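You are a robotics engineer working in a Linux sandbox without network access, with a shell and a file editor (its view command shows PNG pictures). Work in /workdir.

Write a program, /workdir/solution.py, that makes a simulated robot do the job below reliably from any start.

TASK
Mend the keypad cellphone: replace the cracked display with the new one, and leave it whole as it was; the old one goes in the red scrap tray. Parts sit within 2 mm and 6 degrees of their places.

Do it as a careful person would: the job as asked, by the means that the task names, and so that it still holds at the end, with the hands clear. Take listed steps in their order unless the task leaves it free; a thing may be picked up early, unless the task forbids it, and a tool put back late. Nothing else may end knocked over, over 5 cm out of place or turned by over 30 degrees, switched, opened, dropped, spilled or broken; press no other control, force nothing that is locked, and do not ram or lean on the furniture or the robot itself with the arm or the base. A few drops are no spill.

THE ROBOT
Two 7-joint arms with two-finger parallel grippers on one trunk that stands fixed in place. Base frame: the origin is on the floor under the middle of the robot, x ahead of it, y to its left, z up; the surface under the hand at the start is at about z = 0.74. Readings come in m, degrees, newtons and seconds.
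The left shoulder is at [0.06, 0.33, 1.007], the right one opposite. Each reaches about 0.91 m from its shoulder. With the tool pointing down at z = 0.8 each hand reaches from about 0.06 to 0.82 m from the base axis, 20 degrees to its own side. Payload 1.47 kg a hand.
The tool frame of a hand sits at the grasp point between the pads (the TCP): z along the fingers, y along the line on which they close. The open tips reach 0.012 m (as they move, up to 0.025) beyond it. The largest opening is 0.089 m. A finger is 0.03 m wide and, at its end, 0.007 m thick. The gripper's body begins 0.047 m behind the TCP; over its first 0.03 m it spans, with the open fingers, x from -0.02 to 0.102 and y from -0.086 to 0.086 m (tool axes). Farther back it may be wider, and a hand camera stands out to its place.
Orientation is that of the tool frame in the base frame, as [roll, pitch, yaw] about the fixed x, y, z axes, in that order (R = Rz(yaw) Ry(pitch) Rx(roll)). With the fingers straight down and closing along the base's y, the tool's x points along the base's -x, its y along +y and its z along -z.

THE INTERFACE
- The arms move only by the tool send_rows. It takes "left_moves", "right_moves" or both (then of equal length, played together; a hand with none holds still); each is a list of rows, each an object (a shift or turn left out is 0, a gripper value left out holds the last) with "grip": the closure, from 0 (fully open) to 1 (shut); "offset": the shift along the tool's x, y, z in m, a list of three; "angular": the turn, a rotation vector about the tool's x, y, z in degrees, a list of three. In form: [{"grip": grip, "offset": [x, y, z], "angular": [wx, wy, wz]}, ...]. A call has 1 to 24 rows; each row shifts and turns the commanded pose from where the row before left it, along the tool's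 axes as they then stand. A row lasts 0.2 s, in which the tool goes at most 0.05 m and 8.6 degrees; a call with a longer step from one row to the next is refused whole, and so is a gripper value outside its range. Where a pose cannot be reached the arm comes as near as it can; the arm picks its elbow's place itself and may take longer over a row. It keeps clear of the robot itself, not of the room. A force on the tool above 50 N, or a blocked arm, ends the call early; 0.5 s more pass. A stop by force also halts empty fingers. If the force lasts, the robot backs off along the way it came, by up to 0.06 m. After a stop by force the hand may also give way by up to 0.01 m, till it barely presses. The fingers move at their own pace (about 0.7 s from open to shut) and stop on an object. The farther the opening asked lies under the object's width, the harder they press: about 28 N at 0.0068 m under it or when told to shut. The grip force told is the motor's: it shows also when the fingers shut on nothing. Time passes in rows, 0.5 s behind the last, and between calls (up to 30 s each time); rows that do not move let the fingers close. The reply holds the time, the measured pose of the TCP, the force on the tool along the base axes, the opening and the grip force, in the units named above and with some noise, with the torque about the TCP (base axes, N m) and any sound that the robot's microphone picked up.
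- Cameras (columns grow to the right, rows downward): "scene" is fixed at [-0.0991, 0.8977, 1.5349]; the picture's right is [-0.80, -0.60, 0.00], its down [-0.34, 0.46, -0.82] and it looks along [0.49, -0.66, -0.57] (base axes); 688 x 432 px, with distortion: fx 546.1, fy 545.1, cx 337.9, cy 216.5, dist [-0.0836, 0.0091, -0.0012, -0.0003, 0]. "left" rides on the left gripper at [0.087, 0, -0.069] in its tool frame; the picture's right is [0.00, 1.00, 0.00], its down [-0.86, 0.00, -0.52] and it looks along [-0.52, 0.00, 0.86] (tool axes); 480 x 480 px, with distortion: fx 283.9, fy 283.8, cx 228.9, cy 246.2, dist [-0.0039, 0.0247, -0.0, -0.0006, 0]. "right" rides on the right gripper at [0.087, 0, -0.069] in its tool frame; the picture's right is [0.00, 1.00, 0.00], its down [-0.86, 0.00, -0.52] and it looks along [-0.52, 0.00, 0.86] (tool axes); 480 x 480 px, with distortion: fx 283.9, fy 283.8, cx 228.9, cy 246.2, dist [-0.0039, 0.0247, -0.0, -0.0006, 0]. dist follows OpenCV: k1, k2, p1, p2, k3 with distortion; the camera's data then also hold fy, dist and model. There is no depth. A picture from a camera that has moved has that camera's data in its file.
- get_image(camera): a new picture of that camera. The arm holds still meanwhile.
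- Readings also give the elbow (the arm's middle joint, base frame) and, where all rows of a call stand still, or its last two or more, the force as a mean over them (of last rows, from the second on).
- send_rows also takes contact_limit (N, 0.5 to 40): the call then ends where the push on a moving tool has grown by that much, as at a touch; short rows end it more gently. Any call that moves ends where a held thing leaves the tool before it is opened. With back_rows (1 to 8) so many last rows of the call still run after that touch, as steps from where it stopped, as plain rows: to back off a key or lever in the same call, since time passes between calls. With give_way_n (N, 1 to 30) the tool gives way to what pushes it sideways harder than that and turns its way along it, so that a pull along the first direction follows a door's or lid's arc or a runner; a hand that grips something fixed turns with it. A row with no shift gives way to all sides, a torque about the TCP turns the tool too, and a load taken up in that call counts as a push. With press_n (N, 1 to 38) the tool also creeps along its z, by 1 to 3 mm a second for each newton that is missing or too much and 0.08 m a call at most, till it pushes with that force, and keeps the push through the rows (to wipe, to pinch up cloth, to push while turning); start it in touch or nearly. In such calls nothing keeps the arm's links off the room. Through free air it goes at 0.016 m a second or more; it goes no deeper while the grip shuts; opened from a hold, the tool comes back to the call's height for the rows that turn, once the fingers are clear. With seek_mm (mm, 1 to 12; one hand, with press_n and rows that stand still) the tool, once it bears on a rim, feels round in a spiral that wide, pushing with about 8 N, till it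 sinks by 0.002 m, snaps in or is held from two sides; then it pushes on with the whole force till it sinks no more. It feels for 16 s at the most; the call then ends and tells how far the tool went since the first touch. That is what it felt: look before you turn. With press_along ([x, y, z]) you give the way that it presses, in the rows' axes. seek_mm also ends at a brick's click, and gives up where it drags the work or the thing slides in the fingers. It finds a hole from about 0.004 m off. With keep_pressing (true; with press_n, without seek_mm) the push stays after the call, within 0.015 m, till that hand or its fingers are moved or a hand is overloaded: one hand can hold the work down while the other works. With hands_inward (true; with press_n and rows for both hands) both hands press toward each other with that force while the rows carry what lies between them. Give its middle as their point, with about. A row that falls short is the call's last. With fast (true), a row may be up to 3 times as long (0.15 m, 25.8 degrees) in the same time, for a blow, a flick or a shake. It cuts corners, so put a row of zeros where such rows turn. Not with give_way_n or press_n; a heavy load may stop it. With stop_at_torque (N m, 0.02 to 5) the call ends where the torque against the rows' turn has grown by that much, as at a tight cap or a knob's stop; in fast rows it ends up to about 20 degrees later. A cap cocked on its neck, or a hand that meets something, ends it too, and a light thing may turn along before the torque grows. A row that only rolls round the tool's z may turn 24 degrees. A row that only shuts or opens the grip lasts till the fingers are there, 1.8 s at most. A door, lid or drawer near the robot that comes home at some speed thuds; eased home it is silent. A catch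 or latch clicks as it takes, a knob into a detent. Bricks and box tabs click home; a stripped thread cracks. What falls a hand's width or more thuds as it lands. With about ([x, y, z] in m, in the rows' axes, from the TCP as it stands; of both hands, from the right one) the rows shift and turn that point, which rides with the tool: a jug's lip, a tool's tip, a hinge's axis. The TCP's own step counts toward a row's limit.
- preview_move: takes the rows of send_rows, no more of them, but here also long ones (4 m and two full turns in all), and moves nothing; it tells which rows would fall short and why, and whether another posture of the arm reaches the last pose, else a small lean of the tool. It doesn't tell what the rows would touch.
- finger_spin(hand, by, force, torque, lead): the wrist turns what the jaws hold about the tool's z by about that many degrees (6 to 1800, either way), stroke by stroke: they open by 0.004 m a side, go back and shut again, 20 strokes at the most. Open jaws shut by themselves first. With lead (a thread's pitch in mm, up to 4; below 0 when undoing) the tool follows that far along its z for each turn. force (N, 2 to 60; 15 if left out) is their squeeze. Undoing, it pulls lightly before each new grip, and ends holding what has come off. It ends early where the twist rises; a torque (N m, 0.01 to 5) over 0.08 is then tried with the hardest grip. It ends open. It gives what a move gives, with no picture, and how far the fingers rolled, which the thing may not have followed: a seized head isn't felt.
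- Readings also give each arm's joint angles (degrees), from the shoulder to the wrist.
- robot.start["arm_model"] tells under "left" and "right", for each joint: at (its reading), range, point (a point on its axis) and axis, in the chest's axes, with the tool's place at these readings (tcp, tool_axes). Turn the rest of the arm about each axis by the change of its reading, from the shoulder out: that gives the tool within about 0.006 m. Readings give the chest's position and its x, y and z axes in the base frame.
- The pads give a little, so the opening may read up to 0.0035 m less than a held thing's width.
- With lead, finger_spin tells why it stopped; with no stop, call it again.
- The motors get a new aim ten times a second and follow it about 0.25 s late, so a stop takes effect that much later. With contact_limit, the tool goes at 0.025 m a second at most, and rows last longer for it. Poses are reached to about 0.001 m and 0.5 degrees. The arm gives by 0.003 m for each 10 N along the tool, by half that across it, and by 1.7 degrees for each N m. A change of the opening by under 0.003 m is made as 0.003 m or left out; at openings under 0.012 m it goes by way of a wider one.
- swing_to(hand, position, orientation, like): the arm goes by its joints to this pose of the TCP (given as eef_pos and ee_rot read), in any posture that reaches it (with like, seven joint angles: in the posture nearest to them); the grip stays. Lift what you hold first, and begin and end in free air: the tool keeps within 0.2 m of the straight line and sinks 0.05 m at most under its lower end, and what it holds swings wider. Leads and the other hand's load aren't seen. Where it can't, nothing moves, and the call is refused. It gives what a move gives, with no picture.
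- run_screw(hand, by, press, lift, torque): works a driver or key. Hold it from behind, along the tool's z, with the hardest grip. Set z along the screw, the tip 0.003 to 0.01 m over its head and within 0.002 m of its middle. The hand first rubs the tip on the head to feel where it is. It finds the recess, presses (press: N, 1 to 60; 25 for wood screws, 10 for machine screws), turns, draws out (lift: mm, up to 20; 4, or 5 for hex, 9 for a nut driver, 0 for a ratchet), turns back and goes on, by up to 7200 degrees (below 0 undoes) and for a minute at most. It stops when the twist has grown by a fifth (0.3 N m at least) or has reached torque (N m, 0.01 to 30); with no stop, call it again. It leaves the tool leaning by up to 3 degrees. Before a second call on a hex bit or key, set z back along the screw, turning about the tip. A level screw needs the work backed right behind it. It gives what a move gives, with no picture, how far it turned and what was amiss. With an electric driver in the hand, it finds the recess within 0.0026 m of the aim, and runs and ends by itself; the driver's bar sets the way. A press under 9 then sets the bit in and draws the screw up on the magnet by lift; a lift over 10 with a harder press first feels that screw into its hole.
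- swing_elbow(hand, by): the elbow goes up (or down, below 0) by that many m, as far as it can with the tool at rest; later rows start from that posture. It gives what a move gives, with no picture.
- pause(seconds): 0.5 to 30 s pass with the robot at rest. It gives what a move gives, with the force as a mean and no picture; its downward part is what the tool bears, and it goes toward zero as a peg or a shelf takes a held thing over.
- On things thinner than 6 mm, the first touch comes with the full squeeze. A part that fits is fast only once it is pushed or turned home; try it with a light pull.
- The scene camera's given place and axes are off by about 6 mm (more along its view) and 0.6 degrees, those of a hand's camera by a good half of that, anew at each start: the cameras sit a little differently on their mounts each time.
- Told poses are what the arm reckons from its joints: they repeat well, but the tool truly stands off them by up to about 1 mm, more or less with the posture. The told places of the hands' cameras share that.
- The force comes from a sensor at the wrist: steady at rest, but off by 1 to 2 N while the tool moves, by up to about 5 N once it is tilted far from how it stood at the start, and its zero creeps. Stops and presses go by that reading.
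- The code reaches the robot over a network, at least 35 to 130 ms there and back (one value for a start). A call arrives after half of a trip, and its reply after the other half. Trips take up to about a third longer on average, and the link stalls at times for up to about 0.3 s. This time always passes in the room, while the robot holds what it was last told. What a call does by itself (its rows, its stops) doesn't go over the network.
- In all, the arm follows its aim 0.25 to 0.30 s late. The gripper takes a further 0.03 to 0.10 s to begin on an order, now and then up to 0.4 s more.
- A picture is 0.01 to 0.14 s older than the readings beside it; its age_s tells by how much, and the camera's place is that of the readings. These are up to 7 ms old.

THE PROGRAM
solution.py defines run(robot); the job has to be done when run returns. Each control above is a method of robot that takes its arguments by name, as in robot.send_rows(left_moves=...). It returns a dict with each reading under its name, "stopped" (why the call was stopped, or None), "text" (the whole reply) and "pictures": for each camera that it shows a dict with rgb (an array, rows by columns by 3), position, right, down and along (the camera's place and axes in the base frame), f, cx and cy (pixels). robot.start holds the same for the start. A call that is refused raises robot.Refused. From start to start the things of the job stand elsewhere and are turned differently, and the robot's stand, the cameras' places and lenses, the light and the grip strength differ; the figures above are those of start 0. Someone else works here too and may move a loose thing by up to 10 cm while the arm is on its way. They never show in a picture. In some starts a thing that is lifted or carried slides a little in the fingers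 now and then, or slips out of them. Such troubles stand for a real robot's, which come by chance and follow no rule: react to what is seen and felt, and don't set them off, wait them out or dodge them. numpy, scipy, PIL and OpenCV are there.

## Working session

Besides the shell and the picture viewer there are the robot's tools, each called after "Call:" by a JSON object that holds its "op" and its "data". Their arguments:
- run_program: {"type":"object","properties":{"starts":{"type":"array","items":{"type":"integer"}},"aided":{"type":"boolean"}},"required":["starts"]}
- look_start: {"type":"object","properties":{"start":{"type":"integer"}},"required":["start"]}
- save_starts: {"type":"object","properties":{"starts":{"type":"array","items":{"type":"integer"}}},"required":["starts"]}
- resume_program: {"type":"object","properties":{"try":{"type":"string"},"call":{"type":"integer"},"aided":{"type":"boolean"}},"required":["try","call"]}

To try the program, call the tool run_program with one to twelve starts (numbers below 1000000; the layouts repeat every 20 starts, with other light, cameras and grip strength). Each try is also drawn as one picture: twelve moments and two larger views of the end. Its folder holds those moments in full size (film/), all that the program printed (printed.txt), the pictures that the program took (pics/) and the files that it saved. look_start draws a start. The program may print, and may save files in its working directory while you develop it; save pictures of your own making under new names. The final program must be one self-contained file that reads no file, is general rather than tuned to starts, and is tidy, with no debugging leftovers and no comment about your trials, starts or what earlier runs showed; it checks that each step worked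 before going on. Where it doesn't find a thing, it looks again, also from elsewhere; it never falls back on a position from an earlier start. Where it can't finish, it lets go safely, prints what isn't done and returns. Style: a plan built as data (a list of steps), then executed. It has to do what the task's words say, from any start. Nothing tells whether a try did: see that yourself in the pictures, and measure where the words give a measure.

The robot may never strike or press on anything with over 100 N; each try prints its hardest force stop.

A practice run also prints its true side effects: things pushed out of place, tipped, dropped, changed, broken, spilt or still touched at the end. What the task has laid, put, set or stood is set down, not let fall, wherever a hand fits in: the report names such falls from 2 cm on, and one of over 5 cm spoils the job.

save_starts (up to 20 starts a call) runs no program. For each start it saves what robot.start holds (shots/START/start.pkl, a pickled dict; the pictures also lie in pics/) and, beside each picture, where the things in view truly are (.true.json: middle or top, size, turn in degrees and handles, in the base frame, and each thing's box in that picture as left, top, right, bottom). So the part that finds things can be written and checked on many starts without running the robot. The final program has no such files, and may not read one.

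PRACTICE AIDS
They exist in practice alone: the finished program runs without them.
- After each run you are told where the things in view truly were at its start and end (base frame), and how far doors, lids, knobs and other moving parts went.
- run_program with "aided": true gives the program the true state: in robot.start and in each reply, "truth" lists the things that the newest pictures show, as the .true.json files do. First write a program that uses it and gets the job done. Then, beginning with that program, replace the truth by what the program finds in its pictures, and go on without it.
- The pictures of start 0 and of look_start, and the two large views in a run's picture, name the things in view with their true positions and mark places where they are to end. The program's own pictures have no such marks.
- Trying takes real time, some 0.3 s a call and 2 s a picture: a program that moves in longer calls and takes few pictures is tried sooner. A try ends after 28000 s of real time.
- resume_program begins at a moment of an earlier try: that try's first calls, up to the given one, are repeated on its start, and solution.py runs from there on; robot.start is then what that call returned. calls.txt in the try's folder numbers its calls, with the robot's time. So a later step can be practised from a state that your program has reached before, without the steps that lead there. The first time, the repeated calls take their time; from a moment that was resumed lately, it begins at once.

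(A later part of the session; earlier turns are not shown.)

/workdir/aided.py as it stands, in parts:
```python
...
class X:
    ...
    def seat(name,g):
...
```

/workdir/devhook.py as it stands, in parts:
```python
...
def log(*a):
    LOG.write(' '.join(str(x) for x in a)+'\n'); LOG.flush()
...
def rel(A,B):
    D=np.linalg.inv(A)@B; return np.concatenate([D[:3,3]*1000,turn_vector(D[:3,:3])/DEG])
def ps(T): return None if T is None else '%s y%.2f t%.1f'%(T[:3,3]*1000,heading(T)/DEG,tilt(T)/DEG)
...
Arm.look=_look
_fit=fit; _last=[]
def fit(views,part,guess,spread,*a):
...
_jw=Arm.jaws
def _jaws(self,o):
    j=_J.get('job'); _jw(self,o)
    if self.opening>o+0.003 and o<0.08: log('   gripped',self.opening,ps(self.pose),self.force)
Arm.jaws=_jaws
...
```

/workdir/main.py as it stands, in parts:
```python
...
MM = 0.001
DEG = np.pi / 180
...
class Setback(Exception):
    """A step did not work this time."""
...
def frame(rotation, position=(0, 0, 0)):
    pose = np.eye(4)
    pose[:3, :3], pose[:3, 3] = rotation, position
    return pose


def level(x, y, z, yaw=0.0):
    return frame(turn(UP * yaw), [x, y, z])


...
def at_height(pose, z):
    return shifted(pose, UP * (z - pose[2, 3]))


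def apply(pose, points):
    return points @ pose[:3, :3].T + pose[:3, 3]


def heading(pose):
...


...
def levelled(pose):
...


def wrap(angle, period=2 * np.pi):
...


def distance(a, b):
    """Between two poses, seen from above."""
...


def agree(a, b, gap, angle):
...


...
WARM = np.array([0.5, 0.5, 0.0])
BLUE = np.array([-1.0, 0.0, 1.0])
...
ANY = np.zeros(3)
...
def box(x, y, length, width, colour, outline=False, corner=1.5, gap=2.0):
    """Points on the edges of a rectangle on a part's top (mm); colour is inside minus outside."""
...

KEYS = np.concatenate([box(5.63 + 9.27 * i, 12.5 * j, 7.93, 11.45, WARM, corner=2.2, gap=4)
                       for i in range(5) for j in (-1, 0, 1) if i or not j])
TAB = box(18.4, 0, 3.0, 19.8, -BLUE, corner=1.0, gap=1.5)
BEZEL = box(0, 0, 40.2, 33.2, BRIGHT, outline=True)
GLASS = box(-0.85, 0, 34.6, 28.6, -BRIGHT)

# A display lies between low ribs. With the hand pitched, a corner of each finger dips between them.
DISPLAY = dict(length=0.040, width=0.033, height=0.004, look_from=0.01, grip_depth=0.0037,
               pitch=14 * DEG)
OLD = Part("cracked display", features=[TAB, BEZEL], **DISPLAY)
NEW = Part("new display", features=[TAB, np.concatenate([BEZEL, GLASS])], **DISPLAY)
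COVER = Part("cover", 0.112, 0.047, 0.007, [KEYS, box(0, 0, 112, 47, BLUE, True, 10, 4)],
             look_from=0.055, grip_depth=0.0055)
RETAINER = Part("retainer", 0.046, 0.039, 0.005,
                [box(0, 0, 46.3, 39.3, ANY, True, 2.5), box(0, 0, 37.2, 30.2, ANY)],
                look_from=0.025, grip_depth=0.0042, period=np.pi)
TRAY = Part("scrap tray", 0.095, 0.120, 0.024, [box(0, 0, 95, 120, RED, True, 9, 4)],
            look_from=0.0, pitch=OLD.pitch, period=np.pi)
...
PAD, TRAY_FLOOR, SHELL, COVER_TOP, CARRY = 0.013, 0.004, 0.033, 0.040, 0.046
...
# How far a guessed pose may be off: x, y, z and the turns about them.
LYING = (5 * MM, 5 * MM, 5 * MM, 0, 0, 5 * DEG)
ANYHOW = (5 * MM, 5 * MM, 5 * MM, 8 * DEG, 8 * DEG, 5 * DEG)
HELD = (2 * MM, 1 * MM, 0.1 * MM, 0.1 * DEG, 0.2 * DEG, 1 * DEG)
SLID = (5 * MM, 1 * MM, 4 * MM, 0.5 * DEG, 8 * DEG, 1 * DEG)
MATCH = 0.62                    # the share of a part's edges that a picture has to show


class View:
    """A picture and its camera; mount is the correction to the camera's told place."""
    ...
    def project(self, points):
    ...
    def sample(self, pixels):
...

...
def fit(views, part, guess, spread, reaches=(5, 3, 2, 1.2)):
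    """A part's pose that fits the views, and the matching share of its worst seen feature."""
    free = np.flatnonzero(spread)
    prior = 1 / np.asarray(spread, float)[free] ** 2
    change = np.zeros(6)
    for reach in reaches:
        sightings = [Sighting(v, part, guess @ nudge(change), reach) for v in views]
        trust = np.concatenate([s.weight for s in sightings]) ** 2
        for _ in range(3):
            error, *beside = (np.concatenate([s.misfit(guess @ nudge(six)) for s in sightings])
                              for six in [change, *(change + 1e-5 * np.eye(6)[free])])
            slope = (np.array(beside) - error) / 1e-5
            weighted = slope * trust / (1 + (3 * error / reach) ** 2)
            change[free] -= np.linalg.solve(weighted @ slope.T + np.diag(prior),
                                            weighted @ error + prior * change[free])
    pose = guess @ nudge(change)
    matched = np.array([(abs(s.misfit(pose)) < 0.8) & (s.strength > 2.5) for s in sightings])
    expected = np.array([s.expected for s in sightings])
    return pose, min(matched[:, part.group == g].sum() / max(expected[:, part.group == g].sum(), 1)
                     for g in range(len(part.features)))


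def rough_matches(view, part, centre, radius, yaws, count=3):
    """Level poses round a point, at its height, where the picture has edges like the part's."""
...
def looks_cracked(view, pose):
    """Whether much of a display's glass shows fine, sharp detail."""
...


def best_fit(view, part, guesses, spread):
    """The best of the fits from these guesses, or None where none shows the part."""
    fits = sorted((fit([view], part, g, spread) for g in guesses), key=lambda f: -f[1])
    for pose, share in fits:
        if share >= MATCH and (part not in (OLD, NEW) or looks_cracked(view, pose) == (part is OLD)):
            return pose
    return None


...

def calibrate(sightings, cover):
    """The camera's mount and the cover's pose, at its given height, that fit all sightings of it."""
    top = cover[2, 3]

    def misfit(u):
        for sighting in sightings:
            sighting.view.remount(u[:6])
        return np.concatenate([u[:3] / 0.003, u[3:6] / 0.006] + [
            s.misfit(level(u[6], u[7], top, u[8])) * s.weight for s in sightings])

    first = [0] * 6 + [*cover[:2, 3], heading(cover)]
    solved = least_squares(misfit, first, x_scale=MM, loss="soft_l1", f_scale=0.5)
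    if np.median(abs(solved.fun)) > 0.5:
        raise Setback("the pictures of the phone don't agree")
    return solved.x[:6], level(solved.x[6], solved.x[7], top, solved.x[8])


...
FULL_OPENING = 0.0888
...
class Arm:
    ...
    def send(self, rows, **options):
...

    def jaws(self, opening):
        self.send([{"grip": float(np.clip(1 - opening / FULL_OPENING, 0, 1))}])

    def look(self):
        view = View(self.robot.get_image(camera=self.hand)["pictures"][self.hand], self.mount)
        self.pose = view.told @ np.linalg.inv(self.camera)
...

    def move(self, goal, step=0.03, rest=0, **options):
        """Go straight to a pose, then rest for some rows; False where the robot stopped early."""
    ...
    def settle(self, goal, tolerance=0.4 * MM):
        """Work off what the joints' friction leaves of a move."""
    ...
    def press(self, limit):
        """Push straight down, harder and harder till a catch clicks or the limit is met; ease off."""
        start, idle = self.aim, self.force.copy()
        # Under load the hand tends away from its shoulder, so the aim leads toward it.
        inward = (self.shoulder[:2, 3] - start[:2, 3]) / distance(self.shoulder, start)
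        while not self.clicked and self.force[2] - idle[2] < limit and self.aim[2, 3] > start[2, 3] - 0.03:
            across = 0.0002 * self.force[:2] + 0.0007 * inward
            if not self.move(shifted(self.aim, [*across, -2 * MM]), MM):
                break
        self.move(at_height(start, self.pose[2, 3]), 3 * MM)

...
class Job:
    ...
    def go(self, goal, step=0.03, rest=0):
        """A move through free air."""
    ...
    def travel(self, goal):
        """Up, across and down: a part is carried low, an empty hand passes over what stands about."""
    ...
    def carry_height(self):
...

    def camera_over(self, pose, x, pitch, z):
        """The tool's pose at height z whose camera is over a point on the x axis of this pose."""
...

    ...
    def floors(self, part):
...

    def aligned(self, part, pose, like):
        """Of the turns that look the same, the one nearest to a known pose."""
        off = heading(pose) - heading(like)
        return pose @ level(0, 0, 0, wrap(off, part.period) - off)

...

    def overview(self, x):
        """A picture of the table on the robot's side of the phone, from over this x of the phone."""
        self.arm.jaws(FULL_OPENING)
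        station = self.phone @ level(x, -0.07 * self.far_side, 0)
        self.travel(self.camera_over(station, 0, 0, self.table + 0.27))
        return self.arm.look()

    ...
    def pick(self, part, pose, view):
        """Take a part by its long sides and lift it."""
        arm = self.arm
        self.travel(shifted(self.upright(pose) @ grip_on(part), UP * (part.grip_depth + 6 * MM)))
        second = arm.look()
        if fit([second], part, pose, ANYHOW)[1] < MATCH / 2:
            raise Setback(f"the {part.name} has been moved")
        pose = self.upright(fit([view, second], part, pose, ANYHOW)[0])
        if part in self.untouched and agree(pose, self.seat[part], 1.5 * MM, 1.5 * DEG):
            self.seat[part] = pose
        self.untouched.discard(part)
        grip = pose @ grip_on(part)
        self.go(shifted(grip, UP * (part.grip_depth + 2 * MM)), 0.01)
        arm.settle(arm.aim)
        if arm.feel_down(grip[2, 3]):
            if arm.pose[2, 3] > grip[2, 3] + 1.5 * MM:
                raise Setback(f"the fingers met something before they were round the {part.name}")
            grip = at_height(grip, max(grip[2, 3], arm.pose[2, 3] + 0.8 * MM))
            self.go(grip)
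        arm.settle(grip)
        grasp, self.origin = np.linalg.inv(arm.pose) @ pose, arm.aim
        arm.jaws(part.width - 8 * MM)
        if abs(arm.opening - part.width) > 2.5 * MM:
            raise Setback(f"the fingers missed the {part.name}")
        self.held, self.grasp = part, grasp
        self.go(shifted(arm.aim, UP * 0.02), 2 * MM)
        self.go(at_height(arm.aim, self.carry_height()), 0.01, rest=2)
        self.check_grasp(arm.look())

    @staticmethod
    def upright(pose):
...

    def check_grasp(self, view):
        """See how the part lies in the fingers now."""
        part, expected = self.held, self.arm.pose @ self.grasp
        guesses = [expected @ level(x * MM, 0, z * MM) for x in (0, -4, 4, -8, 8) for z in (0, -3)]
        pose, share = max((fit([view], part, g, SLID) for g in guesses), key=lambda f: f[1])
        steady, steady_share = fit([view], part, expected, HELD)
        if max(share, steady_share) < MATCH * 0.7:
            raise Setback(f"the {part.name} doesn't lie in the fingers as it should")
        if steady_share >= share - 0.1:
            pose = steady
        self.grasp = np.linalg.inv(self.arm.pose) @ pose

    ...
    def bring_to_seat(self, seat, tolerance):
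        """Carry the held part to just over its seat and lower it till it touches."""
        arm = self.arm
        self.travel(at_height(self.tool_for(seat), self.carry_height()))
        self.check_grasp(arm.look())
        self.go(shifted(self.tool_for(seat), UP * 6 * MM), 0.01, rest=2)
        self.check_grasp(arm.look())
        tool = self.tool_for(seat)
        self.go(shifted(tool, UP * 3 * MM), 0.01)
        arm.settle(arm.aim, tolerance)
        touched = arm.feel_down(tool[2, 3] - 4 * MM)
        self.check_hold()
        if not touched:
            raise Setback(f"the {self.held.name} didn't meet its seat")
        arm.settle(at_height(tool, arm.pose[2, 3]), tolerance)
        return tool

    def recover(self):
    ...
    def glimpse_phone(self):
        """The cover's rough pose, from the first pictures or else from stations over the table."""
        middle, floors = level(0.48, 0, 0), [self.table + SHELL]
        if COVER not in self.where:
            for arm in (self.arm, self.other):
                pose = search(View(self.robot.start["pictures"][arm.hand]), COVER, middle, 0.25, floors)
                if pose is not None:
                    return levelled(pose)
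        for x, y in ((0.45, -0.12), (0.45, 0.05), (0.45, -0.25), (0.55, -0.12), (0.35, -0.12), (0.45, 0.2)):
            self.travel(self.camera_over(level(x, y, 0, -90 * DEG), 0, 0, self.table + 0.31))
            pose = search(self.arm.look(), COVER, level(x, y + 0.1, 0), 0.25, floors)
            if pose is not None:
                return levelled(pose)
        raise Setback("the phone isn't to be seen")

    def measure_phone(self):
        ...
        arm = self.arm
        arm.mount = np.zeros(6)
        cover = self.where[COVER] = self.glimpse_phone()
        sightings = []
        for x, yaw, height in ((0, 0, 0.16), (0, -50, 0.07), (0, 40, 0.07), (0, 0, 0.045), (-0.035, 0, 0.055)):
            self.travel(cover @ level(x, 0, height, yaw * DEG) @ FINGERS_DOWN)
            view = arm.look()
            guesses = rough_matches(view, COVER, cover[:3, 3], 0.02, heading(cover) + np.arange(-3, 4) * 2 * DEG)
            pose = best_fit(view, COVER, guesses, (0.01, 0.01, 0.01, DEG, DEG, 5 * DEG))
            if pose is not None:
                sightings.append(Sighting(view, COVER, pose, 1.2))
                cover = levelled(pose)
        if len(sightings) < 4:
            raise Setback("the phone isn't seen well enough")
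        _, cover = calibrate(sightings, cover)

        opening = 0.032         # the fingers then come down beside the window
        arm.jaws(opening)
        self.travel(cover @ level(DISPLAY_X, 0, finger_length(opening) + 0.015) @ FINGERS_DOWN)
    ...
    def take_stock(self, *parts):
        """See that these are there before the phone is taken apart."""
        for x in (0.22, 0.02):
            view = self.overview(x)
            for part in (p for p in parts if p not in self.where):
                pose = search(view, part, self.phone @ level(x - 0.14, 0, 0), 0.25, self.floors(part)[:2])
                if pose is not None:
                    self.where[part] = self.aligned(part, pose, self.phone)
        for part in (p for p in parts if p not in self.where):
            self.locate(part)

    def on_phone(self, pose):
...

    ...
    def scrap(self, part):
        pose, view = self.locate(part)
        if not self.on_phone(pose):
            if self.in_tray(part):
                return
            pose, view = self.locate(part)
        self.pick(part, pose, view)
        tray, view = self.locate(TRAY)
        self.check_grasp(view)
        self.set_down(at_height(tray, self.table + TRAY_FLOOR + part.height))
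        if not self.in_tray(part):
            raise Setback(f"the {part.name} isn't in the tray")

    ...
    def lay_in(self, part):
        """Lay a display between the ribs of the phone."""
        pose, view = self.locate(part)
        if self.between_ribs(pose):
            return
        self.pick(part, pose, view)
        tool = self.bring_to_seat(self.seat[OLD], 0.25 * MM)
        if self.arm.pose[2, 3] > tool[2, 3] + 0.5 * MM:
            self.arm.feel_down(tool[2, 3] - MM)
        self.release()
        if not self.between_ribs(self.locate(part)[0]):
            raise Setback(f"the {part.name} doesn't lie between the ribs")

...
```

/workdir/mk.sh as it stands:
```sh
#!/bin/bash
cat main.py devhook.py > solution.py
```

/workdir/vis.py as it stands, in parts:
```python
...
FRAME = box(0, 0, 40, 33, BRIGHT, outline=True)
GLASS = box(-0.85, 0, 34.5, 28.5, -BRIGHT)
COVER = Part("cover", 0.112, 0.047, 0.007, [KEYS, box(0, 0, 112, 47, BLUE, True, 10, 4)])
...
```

```bash
cd /workdir && python3 - <<'EOF'
s=open('main.py').read()
def rep(a,b,n=1):
    global s
    assert s.count(a)>=1,a
    s=s.replace(a,b)
rep("box(5.63 + 9.27 * i, 12.5 * j, 7.93, 11.45, WARM","box(5.59 + 9.2 * i, 12.4 * j, 7.87, 11.36, WARM")
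rep("box(0, 0, 112, 47, BLUE, True, 10, 4)","box(0, 0, 111.4, 46.7, BLUE, True, 10, 4)")
rep("box(18.4, 0, 3.0, 19.8,","box(18.35, 0, 3.0, 19.75,")
rep("box(0, 0, 40.2, 33.2,","box(0, 0, 40.1, 33.1,")
rep("34.6, 28.6","34.5, 28.5")
rep("height=0.004, look_from=0.01, grip_depth=0.0037","height=0.0036, look_from=0.01, grip_depth=0.0032")
rep('''0.046, 0.039, 0.005,
                [box(0, 0, 46.3, 39.3, ANY, True, 2.5), box(0, 0, 37.2, 30.2, ANY)],
                look_from=0.025, grip_depth=0.0042,''','''0.046, 0.039, 0.0042,
                [box(0, 0, 46.1, 39.1, ANY, True, 2.5), box(0, 0, 37.0, 30.0, ANY)],
                look_from=0.025, grip_depth=0.0034,''')
rep('''LYING = (5 * MM, 5 * MM, 5 * MM, 0, 0, 5 * DEG)
''','''LYING = (5 * MM, 5 * MM, 0.15 * MM, 0, 0, 5 * DEG)
''')
rep('''MATCH = 0.62                    # the share of a part's edges that a picture has to show
''','''MATCH = 0.62                    # the share of a part's edges that a picture has to show
DOUBT = 0.12                    # by so much an unusual pose has to match better than the usual one
''')
rep('''"""A part's pose that fits the views, and the matching share of its worst seen feature."""''','''"""A part's pose that fits the views, and the share of its edges that match there."""''')
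rep('''    return pose, min(matched[:, part.group == g].sum() / max(expected[:, part.group == g].sum(), 1)
                     for g in range(len(part.features)))
''','''    shares = [matched[:, part.group == g].sum() / max(expected[:, part.group == g].sum(), 1)
              for g in range(len(part.features))]
    return pose, np.prod(shares) ** (1 / len(shares))
''')
a=s.index("def best_fit("); b=s.index("def calibrate(")
s=s[:a]+'''def looks_right(view, part, pose):
    """Tell apart things whose edges are alike."""
    if part in (OLD, NEW):
        return looks_cracked(view, pose) == (part is OLD)
    if part is RETAINER:
        middle = box(0, 0, 41.5, 34.5, ANY)["at"]
        colour = np.log(np.maximum(view.sample(view.project(apply(pose, middle))[None])[0], 0) + 20)
        return np.mean(np.ptp(colour, axis=1) < 0.35) > 0.85
    return True


def fit_lying(views, part, guess, floors):
    """Fit a part as lying level on the nearest of these heights or, if clearly better, anyhow."""
    top = min((floor + part.height for floor in floors), key=lambda z: abs(z - guess[2, 3]))
    pose, share = fit(views, part, at_height(levelled(guess), top), LYING)
    if share < 1 - DOUBT and part is not TRAY:
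        other, other_share = fit(views, part, guess, ANYHOW)
        if other_share - DOUBT > share:
            return other, other_share - DOUBT
    return pose, share


def search(view, part, near, radius, floors, turned=np.pi):
    """The poses, the best first, at which a view shows a part round a pose, turned so far at most."""
    step = 0.003 / max(part.length, part.width)
    steps = int(np.ceil(min(turned, part.period / 2) / step))
    yaws = heading(near) + step * np.arange(-steps, steps + 1)
    fits = [fit_lying([view], part, guess, floors) for floor in floors for guess in rough_matches(
        view, part, np.array([*near[:2, 3], floor + part.height]), radius, yaws)]
    poses = []
    for pose, share in sorted(fits, key=lambda f: -f[1]):
        if (share >= MATCH and all(distance(pose, p) > 0.015 for p in poses)
                and looks_right(view, part, pose)):
            off = heading(pose) - heading(near)
            poses.append(pose @ level(0, 0, 0, wrap(off, part.period) - off))
    return poses


'''+s[b:]
a=s.index("    def aligned("); b=s.index("    def overview(")
s=s[:a]+'''    def over_phone(self, pose):
        x, y, _ = apply(np.linalg.inv(self.phone), pose[:3, 3])
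        return abs(x) < COVER.length / 2 and abs(y) < COVER.width / 2

    def search(self, view, part, near, radius, turned=np.pi):
        """Leaves out what would lie inside the table or the phone."""
        return [pose for pose in search(view, part, near, radius, self.floors(part), turned)
                if pose[2, 3] > self.table + (SHELL if self.over_phone(pose) else 0)]

    def close_look(self, part, guess):
        """The part's pose and a view from close above, where it lies at the guess or near it."""
        for _ in range(3):
            z = self.carry_height() if self.held else max(guess[2, 3] + 0.055, self.table + 0.08)
            self.travel(self.camera_over(guess, part.look_from, part.pitch, z))
            if not self.held:
                self.arm.jaws(part.width + 9 * MM)
            view = self.arm.look()
            poses = (self.search(view, part, guess, 0.015, 10 * DEG)
                     or self.search(view, part, guess, 0.11))
            if not poses:
                break
            pose = self.where[part] = poses[0]
            if agree(levelled(guess), levelled(pose), 0.012, 12 * DEG):
                return pose, view
            guess = pose
        return None

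    def survey(self, part, near):
        """Look for a part from higher up, from several sides; yields each pose that seems to be it."""
        for x, y, yaw in ((0.09, 0, 0), (0.2, 0, 0), (0.09, -0.1, -25), (0.09, 0.08, 25), (-0.04, 0, 0),
                          (0.2, -0.12, 20), (-0.04, -0.12, -20)):
            centre = level(*near[:3, 3], heading(self.phone)) @ level(x - 0.09, y * self.far_side, 0)
            self.travel(self.camera_over(centre @ level(0, 0, 0, yaw * DEG), 0.09, 0, self.table + 0.2))
            self.arm.jaws(FULL_OPENING)
            yield from self.search(self.arm.look(), part, level(*centre[:3, 3], heading(near)), 0.2)[:3]

    def locate(self, part):
        """The part's pose now, and a close view of it."""
        known = self.where.get(part)
        found = None if known is None else self.close_look(part, known)
        if found is None and not self.held:
            for guess in self.survey(part, self.phone if known is None else known):
                found = self.close_look(part, guess)
                if found:
                    break
        if found is None:
            raise Setback(f"the {part.name} isn't to be seen")
        return found

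'''+s[b:]
rep('''        if fit([second], part, pose, ANYHOW)[1] < MATCH / 2:
            raise Setback(f"the {part.name} has been moved")
        pose = self.upright(fit([view, second], part, pose, ANYHOW)[0])
''','''        pose = self.upright(fit_lying([view, second], part, pose, self.floors(part))[0])
        if fit([second], part, pose, HELD)[1] < MATCH / 2:
            raise Setback(f"the {part.name} has been moved")
''')
rep('''        self.go(at_height(arm.aim, self.carry_height()), 0.01, rest=2)
        self.check_grasp(arm.look())
''','''        self.go(at_height(arm.aim, self.carry_height()), 0.01)
''')
rep("if steady_share >= share - 0.1:","if steady_share >= share - DOUBT:")
rep('''        arm.settle(at_height(tool, arm.pose[2, 3]), tolerance)
        return tool
''','''        return tool
''')
rep('''        if self.arm.pose[2, 3] > tool[2, 3] + 0.5 * MM:
''','''        self.arm.settle(at_height(tool, self.arm.pose[2, 3]), 0.25 * MM)
        if self.arm.pose[2, 3] > tool[2, 3] + 0.5 * MM:
''')
rep("self.move(at_height(start, self.pose[2, 3]), 3 * MM)","self.move(frame(start[:3, :3], self.pose[:3, 3]), 3 * MM)")
rep('''                pose = search(View(self.robot.start["pictures"][arm.hand]), COVER, middle, 0.25, floors)
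                if pose is not None:
                    return levelled(pose)
''','''                for pose in search(View(self.robot.start["pictures"][arm.hand]), COVER, middle, 0.25, floors):
                    return levelled(pose)
''')
rep('''            pose = search(self.arm.look(), COVER, level(x, y + 0.1, 0), 0.25, floors)
            if pose is not None:
                return levelled(pose)
''','''            for pose in search(self.arm.look(), COVER, level(x, y + 0.1, 0), 0.25, floors):
                return levelled(pose)
''')
rep('''            pose = best_fit(view, COVER, guesses, (0.01, 0.01, 0.01, DEG, DEG, 5 * DEG))
            if pose is not None:
''','''            pose, share = max((fit([view], COVER, g, ANYHOW) for g in [cover, *guesses]), key=lambda f: f[1])
            if share > 0.85:
''')
rep('''                pose = search(view, part, self.phone @ level(x - 0.14, 0, 0), 0.25, self.floors(part)[:2])
                if pose is not None:
                    self.where[part] = self.aligned(part, pose, self.phone)
''','''                for pose in self.search(view, part, self.phone @ level(x - 0.14, 0, 0), 0.25)[:1]:
                    self.where[part] = pose
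''')
rep('''        tray, view = self.locate(TRAY)
        self.check_grasp(view)
''','''        tray = self.locate(TRAY)[0]
''')
rep('''    def jaws(self, opening):
        self.send([{"grip": float(np.clip(1 - opening / FULL_OPENING, 0, 1))}])
''','''    def jaws(self, opening):
        opening = min(opening, FULL_OPENING)
        if abs(opening - self.opening) > MM:
            self.send([{"grip": float(1 - opening / FULL_OPENING)}])
''')
open('main.py','w').write(s)
s=open('devhook.py').read()
a=s.index("_fit=fit;"); b=s.index("_cg=Job")
s=s[:a]+'''_fit=fit; _last=[]; _two=[]
def fit(views,part,guess,spread,*a):
    r=_fit(views,part,guess,spread,*a); _last.append(r[1]); return r
_fl=fit_lying
def fit_lying(views,part,guess,floors):
    n=len(_last); r=_fl(views,part,guess,floors); _two.append(r[1])
    if len(views)==2: log('   two-view',part.name,ps(r[0]),'q',np.array(_last[n:]),'d',rel(guess,r[0])[:3],'second q %.2f'%_fit(views[1:],part,r[0],HELD)[1])
    return r
_se=search
def search(view,part,*a):
    _two.clear(); R=_se(view,part,*a); r=R[0] if R else None; j=_J['job']
    log('   see v%s'%getattr(view,'n','-'),part.name,ps(r),len(R),np.array(sorted(_two)[::-1][:4]),
        ('seat '+str(rel(j.seat.get(part,j.seat.get(OLD)),r)[[0,1,2,5]])) if r is not None and part is not TRAY and j.seat and j.on_phone(r) else ''); return R
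'''+s[b:]
s=s.replace("""    j=_J.get('job'); _jw(self,o)
    if self.opening>o+0.003 and o<0.08:""","""    _jw(self,o)
    if self.opening>o+0.003 and o<0.08:""")
open('devhook.py','w').write(s)
EOF
./mk.sh; python3 -c "import main"
cat > lg.sh <<'EOF'
#!/bin/bash
# lg.sh N [pattern]: condensed logs of the last N runs
for d in $(ls -d runs/* | tail -$1); do echo "=== $d"; grep -E "${2:-PRINT|stopped|thud|Error}" $d/log.txt | cut -c1-${3:-170}; done
EOF
chmod +x lg.sh
```

```text
(no output)
```

Call:
{"op": "run_program", "data": {"starts": [0,1,3,4], "aided": true}}

```text
start 0: the program ran to its end; ended at 283 s after 217 calls; force stops 0; side effects: none; picture: runs/020_start0/film.png
truly, at the start (base frame, m): new display middle [0.343, 0.19, 0.755], turned -85.0 degrees; steel display retainer middle [0.458, 0.043, 0.775], turned -90.0 degrees; blue keypad cover middle [0.458, 0.017, 0.777], turned -90.0 degrees; cracked display middle [0.458, 0.043, 0.775], turned -90.0 degrees; red scrap tray top [0.463, -0.151, 0.744], turned -90.0 degrees; red scrap tray middle [0.463, -0.151, 0.752], turned -90.0 degrees; small parts board middle [0.415, 0.196, 0.746], turned -85.0 degrees; screen spray bottle middle [0.473, 0.33, 0.797], turned -90.0 degrees; teal spray cap middle [0.328, 0.332, 0.758], turned 90.0 degrees; black spray nozzle middle [0.393, 0.335, 0.748], turned 90.0 degrees; keypad cellphone leaflet middle [0.696, 0.097, 0.873], turned -89.0 degrees
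truly, at the end (base frame, m): new display middle [0.458, 0.043, 0.775], turned -90.0 degrees; steel display retainer middle [0.458, 0.043, 0.775], turned -90.0 degrees; blue keypad cover middle [0.458, 0.017, 0.777], turned -90.0 degrees; cracked display middle [0.463, -0.151, 0.746], turned -90.0 degrees; red scrap tray top [0.463, -0.151, 0.744], turned -90.0 degrees; small parts board middle [0.415, 0.196, 0.746], turned -85.0 degrees; keypad cellphone leaflet middle [0.696, 0.097, 0.873], turned -89.0 degrees; red scrap tray middle [0.463, -0.151, 0.752], turned -90.0 degrees; screen spray bottle middle [0.473, 0.33, 0.797], turned -90.0 degrees; black spray nozzle middle [0.393, 0.335, 0.748], turned 90.0 degrees; teal spray cap middle [0.328, 0.332, 0.758], turned 90.0 degrees
The phone is mended.

start 1: the program ran to its end; ended at 352 s after 275 calls; force stops 0; side effects: none; picture: runs/020_start1/film.png
truly, at the start (base frame, m): new display middle [0.489, 0.165, 0.755], turned -90.0 degrees; steel display retainer middle [0.558, -0.007, 0.775], turned -90.0 degrees; blue keypad cover middle [0.558, -0.033, 0.777], turned -90.0 degrees; cracked display middle [0.558, -0.007, 0.775], turned -90.0 degrees; red scrap tray top [0.563, -0.201, 0.744], turned -90.0 degrees; teal spray cap middle [0.428, 0.282, 0.758], turned 90.0 degrees; red scrap tray middle [0.563, -0.201, 0.752], turned -90.0 degrees; small parts board middle [0.561, 0.165, 0.746], turned -90.0 degrees; screen spray bottle middle [0.573, 0.28, 0.797], turned -90.0 degrees; black spray nozzle middle [0.493, 0.285, 0.748], turned 90.0 degrees; keypad cellphone leaflet middle [0.82, -0.012, 0.873], turned -100.0 degrees
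truly, at the end (base frame, m): new display middle [0.558, -0.007, 0.775], turned -90.0 degrees; steel display retainer middle [0.558, -0.007, 0.775], turned -90.0 degrees; blue keypad cover middle [0.558, -0.033, 0.777], turned -90.0 degrees; cracked display middle [0.564, -0.2, 0.746], turned -90.0 degrees; red scrap tray top [0.563, -0.201, 0.744], turned -90.0 degrees; small parts board middle [0.561, 0.165, 0.746], turned -90.0 degrees; red scrap tray middle [0.563, -0.201, 0.752], turned -90.0 degrees; keypad cellphone leaflet middle [0.82, -0.012, 0.873], turned -100.0 degrees; screen spray bottle middle [0.573, 0.28, 0.797], turned -90.0 degrees; black spray nozzle middle [0.493, 0.285, 0.748], turned 90.0 degrees; teal spray cap middle [0.428, 0.282, 0.758], turned 90.0 degrees
put the cracked display in the scrap tray: the scrap tray isn't to be seen
The phone is mended.

start 3: the program ran to its end; ended at 309 s after 243 calls; force stops 0; side effects: none; picture: runs/020_start3/film.png
truly, at the start (base frame, m): new display middle [0.354, 0.187, 0.755], turned -93.0 degrees; steel display retainer middle [0.408, 0.043, 0.775], turned -90.0 degrees; blue keypad cover middle [0.408, 0.017, 0.777], turned -90.0 degrees; cracked display middle [0.408, 0.043, 0.775], turned -90.0 degrees; red scrap tray top [0.413, -0.151, 0.744], turned -90.0 degrees; screen spray bottle middle [0.423, 0.33, 0.797], turned -90.0 degrees; small parts board middle [0.425, 0.183, 0.746], turned -93.0 degrees; red scrap tray middle [0.413, -0.151, 0.752], turned -90.0 degrees; black spray nozzle middle [0.343, 0.335, 0.748], turned 90.0 degrees; teal spray cap middle [0.278, 0.332, 0.758], turned 90.0 degrees; keypad cellphone leaflet middle [0.664, 0.081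, 0.873], turned -92.0 degrees
truly, at the end (base frame, m): new display middle [0.408, 0.043, 0.775], turned -90.0 degrees; steel display retainer middle [0.408, 0.043, 0.775], turned -90.0 degrees; blue keypad cover middle [0.408, 0.017, 0.777], turned -90.0 degrees; cracked display middle [0.414, -0.151, 0.746], turned -90.0 degrees; red scrap tray top [0.413, -0.151, 0.744], turned -90.0 degrees; small parts board middle [0.425, 0.183, 0.746], turned -93.0 degrees; keypad cellphone leaflet middle [0.664, 0.081, 0.873], turned -92.0 degrees; red scrap tray middle [0.413, -0.151, 0.752], turned -90.0 degrees; screen spray bottle middle [0.423, 0.33, 0.797], turned -90.0 degrees; black spray nozzle middle [0.343, 0.335, 0.748], turned 90.0 degrees; teal spray cap middle [0.278, 0.332, 0.758], turned 90.0 degrees
The phone is mended.

start 4: the program ran to its end; ended at 318 s after 238 calls; force stops 0; side effects: none; picture: runs/020_start4/film.png
truly, at the start (base frame, m): new display middle [0.355, 0.175, 0.755], turned -88.0 degrees; steel display retainer middle [0.508, 0.043, 0.775], turned -90.0 degrees; blue keypad cover middle [0.508, 0.017, 0.777], turned -90.0 degrees; cracked display middle [0.508, 0.043, 0.775], turned -90.0 degrees; red scrap tray top [0.513, -0.151, 0.744], turned -90.0 degrees; small parts board middle [0.427, 0.178, 0.746], turned -88.0 degrees; screen spray bottle middle [0.523, 0.33, 0.797], turned -90.0 degrees; teal spray cap middle [0.378, 0.332, 0.758], turned 90.0 degrees; black spray nozzle middle [0.443, 0.335, 0.748], turned 90.0 degrees; red scrap tray middle [0.513, -0.151, 0.752], turned -90.0 degrees; keypad cellphone leaflet middle [0.758, 0.036, 0.873], turned -86.0 degrees
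truly, at the end (base frame, m): steel display retainer middle [0.387, -0.109, 0.742], turned -90.0 degrees; blue keypad cover middle [0.404, -0.003, 0.744], turned -90.0 degrees; cracked display middle [0.508, 0.043, 0.775], turned -90.0 degrees; red scrap tray top [0.513, -0.151, 0.744], turned -90.0 degrees; red scrap tray middle [0.513, -0.151, 0.752], turned -90.0 degrees; keypad cellphone leaflet middle [0.758, 0.036, 0.873], turned -86.0 degrees
put the cracked display in the scrap tray: the scrap tray isn't to be seen
put the cracked display in the scrap tray: the scrap tray isn't to be seen
put the cracked display in the scrap tray: the scrap tray isn't to be seen
put the cracked display in the scrap tray: the scrap tray isn't to be seen
put the cracked display in the scrap tray: the scrap tray isn't to be seen
put the cracked display in the scrap tray: the scrap tray isn't to be seen
put the cracked display in the scrap tray: the scrap tray isn't to be seen
Not done: put the cracked display in the scrap tray; lay in the new display; snap on the retainer; snap on the cover; take the hand away
```

```bash
cd /workdir && ./lg.sh 4 "PRINT|stopped|thud|grasp|at seat|press|two-view"
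```

```text
=== runs/020_start0
   two-view cover [457.83  16.5  779.75] y-90.06 t0.0 q [1.] d [-0.05  0.01  0.12] second q 1.00
   two-view retainer [457.86  43.22 776.87] y-90.09 t0.0 q [0.9] d [-0.05 -0.09  0.15] second q 0.95
   two-view cracked display [457.96  42.81 776.35] y-90.10 t0.0 q [0.96] d [-0.1   0.05  0.15] second q 1.00
   two-view new display [343.07 189.39 756.31] y-85.31 t0.0 q [0.94] d [-0.03  0.05  0.11] second q 0.94
   grasp v132 [ 0.07 -0.34  0.01  0.   -0.01 -0.05] q slid 0.90 held 0.87 w 0.0329
   grasp v134 [ 0.03 -0.01  0.    0.   -0.03  0.03] q slid 0.85 held 0.86 w 0.0329
   at seat [ 0.25 -0.04  0.18  0.39  0.17 -0.03] [0.1 0.4 0.2]
   two-view retainer [ 337.58 -110.45  743.74] y-90.03 t0.0 q [0.85 0.9 ] d [-0.07  0.    0.08] second q 0.91
   grasp v166 [-1.11 -0.29 -0.89  0.1   0.31 -0.18] q slid 0.95 held 0.83 w 0.0389
   grasp v168 [-0.04 -0.02  0.02 -0.    0.06  0.05] q slid 0.94 held 0.93 w 0.0389
   at seat [-0.33  0.12  1.79  0.4  -0.02 -0.07] [ 0.3  1.  -0.2]
   press 17 True -0/0/4@99.0 1/-0/7@98.8 0/1/11@98.7 1/-0/12@97.6 1/-0/0@97.6 w 0.0389
   two-view cover [354.54  -3.69 746.56] y-90.00 t0.0 q [1.] d [-0.04  0.05  0.04] second q 1.00
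   grasp v199 [-0.25 -0.18 -0.02 -0.   -0.08  0.06] q slid 0.93 held 0.91 w 0.0466
   grasp v201 [ 0.    0.    0.   -0.   -0.01 -0.02] q slid 0.90 held 0.90 w 0.0466
   at seat [ 0.04 -0.16  1.09 -0.01 -0.09  0.1 ] [ 0.4 -0.1  0.2]
   press 17 True 0/1/10@98.2 -0/0/13@98.2 -0/0/17@98.0 -1/1/19@97.0 1/-2/2@97.0 w 0.0466
PRINT The phone is mended.
=== runs/020_start1
   two-view cover [558.5  -33.   779.81] y-90.01 t0.0 q [0.97] d [-0.04  0.    0.06] second q 0.98
   two-view retainer [558.29  -6.34 777.12] y-89.94 t0.0 q [0.92] d [-0.03  0.05  0.28] second q 0.98
   two-view cracked display [558.25  -6.86 776.46] y-90.10 t0.0 q [1.] d [-0.08  0.08  0.16] second q 1.00
PRINT put the cracked display in the scrap tray: the scrap tray isn't to be seen
   two-view cracked display [558.56  -6.26 776.38] y-90.12 t0.0 q [1.] d [-0.04  0.12  0.08] second q 1.00
   two-view new display [488.7  164.85 756.37] y-90.30 t0.0 q [1.] d [-0.01  0.    0.06] second q 1.00
   grasp v153 [-0.26  0.18  0.02 -0.    0.05 -0.36] q slid 0.87 held 0.79 w 0.0326
   grasp v155 [ 0.02 -0.02  0.02 -0.    0.03  0.03] q slid 0.83 held 0.81 w 0.0326
   at seat [-0.45  0.19 -0.24 -0.    0.08 -0.03] [-0.3 -0.1  0.4]
   two-view retainer [458.87  50.71 743.89] y-90.02 t0.0 q [0.98] d [-0.07  0.12  0.07] second q 0.98
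   grasp v197 [-0.98  0.52 -1.34  0.    1.07 -0.28] q slid 0.97 held 0.79 w 0.0388
   grasp v199 [ 0.   -0.01  0.01  0.    0.   -0.08] q slid 0.96 held 0.95 w 0.0388
   at seat [-0.52 -0.05  1.53 -0.1   0.27 -0.44] [ 0.1  0.6 -0.1]
   press 17 True -0/1/8@98.7 -0/1/11@98.6 0/0/13@98.4 2/-0/15@97.7 0/0/1@97.7 w 0.0388
   two-view cover [454.44 -53.11 746.69] y-90.03 t0.0 q [1.] d [-0.03  0.06  0.08] second q 1.00
   grasp v229 [-0.29 -0.06 -0.49 -0.19  0.06 -0.09] q slid 0.91 held 0.72 w 0.0473
   grasp v231 [ 0.04  0.01  0.03 -0.01 -0.07 -0.03] q slid 0.91 held 0.90 w 0.0473
   at seat [ 0.16 -0.01  0.92 -0.2  -0.02  0.36] [ 0.1 -0.3  0.2]
   press 17 False -2/1/11@98.6 1/-0/12@98.6 -1/0/16@98.5 -1/1/18@98.3 -1/0/3@98.7 w 0.0469
    [268] t343.8 ['stopped in row 4 (left hand): the held thing left the tool; the commanded pose is now the measured one'] w 0.0231 F [ 0.9 -0.8  0.9]
   press 40 True -0/0/13@5.9 -1/1/15@5.8 -1/1/18@5.7 -2/1/21@5.1 1/-1/1@5.5 w 0.0231
PRINT The phone is mended.
=== runs/020_start3
   two-view cover [409.18  17.38 779.55] y-89.66 t0.0 q [1.] d [ 0.   -0.08 -0.03] second q 1.00
   two-view retainer [409.17  43.78 776.91] y-89.60 t0.0 q [0.95] d [-0.05 -0.1   0.17] second q 0.98
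   two-view cracked display [409.19  43.53 776.35] y-89.78 t0.0 q [1.] d [-0.08  0.02  0.16] second q 1.00
   two-view new display [354.45 188.06 756.36] y-93.07 t0.0 q [0.93] d [-0.06 -0.13  0.15] second q 0.98
   grasp v126 [-0.07  0.36  0.02  0.    0.02 -0.05] q slid 0.90 held 0.86 w 0.0329
   grasp v128 [ 0.01 -0.    0.02  0.    0.02  0.02] q slid 0.90 held 0.87 w 0.0329
   at seat [ 0.66  0.29  1.03 -0.09 -0.05  0.26] [0.  0.2 0.1]
   two-view retainer [ 291.53 -108.92  743.67] y-89.46 t0.0 q [0.93] d [ 0.   -0.07 -0.04] second q 0.85
   grasp v164 [-0.44 -0.14  0.01  0.    0.11 -0.34] q slid 0.98 held 0.98 w 0.0389
   grasp v166 [ 0.04  0.03 -0.01 -0.    0.05  0.1 ] q slid 0.97 held 0.97 w 0.0389
   at seat [-0.5  -0.01  1.05  0.1   0.16 -0.1 ] [-0.6  1.1  0.2]
   press 17 False 0/1/10@98.5 -1/3/14@98.5 -1/1/16@98.3 -2/3/20@98.1 -0/2/3@98.5 w 0.0389
   press 40 True -1/1/14@3.4 -1/1/17@3.2 -1/0/18@3.0 -0/1/20@1.9 -2/2/4@2.7 w 0.0233
   two-view cover [307.12  -3.73 746.47] y-89.78 t0.0 q [1.] d [ 0.01 -0.05 -0.08] second q 1.00
   grasp v222 [-0.41  0.1   0.04 -0.01  0.17  0.04] q slid 0.94 held 0.93 w 0.0473
   grasp v224 [-0.02  0.02  0.07 -0.01  0.17 -0.02] q slid 0.92 held 0.94 w 0.0473
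   at seat [-0.26  0.32  1.83 -0.13 -0.17 -0.01] [-0.2  0.4  0.8]
   press 17 True -0/-0/4@98.4 -0/1/7@98.3 -0/1/10@97.9 0/0/12@96.9 1/2/3@96.9 w 0.0468
PRINT The phone is mended.
=== runs/020_start4
   two-view cover [508.76  17.46 779.6 ] y-89.72 t0.0 q [1.] d [ 0.   -0.03 -0.07] second q 1.00
   two-view retainer [508.81  43.98 776.9 ] y-89.70 t0.0 q [0.88 0.88] d [-0.04 -0.12  0.13] second q 0.94
   two-view cracked display [508.81  43.78 776.34] y-89.76 t0.0 q [1.] d [-0.03 -0.12  0.05] second q 1.00
PRINT put the cracked display in the scrap tray: the scrap tray isn't to be seen
   two-view cracked display [508.92  43.9  776.27] y-89.58 t0.0 q [1.] d [ 0.02 -0.07 -0.02] second q 1.00
PRINT put the cracked display in the scrap tray: the scrap tray isn't to be seen
   two-view cracked display [509.06  44.11 776.32] y-89.71 t0.0 q [1.] d [ 0.01 -0.11  0.02] second q 1.00
PRINT put the cracked display in the scrap tray: the scrap tray isn't to be seen
   two-view cracked display [509.02  43.85 776.34] y-89.71 t0.0 q [1.] d [-0.01 -0.05  0.05] second q 1.00
PRINT put the cracked display in the scrap tray: the scrap tray isn't to be seen
   two-view cracked display [508.86  43.56 776.24] y-89.70 t0.0 q [1.] d [ 0.03 -0.08 -0.05] second q 1.00
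PRINT put the cracked display in the scrap tray: the scrap tray isn't to be seen
   two-view cracked display [509.02  43.55 776.26] y-89.61 t0.0 q [1.] d [ 0.04 -0.19 -0.03] second q 1.00
PRINT put the cracked display in the scrap tray: the scrap tray isn't to be seen
   two-view cracked display [508.97  43.99 776.12] y-89.66 t0.0 q [0.99] d [ 0.09 -0.07 -0.16] second q 1.00
PRINT put the cracked display in the scrap tray: the scrap tray isn't to be seen
PRINT Not done: put the cracked display in the scrap tray; lay in the new display; snap on the retainer; snap on the cover; take the hand away
```

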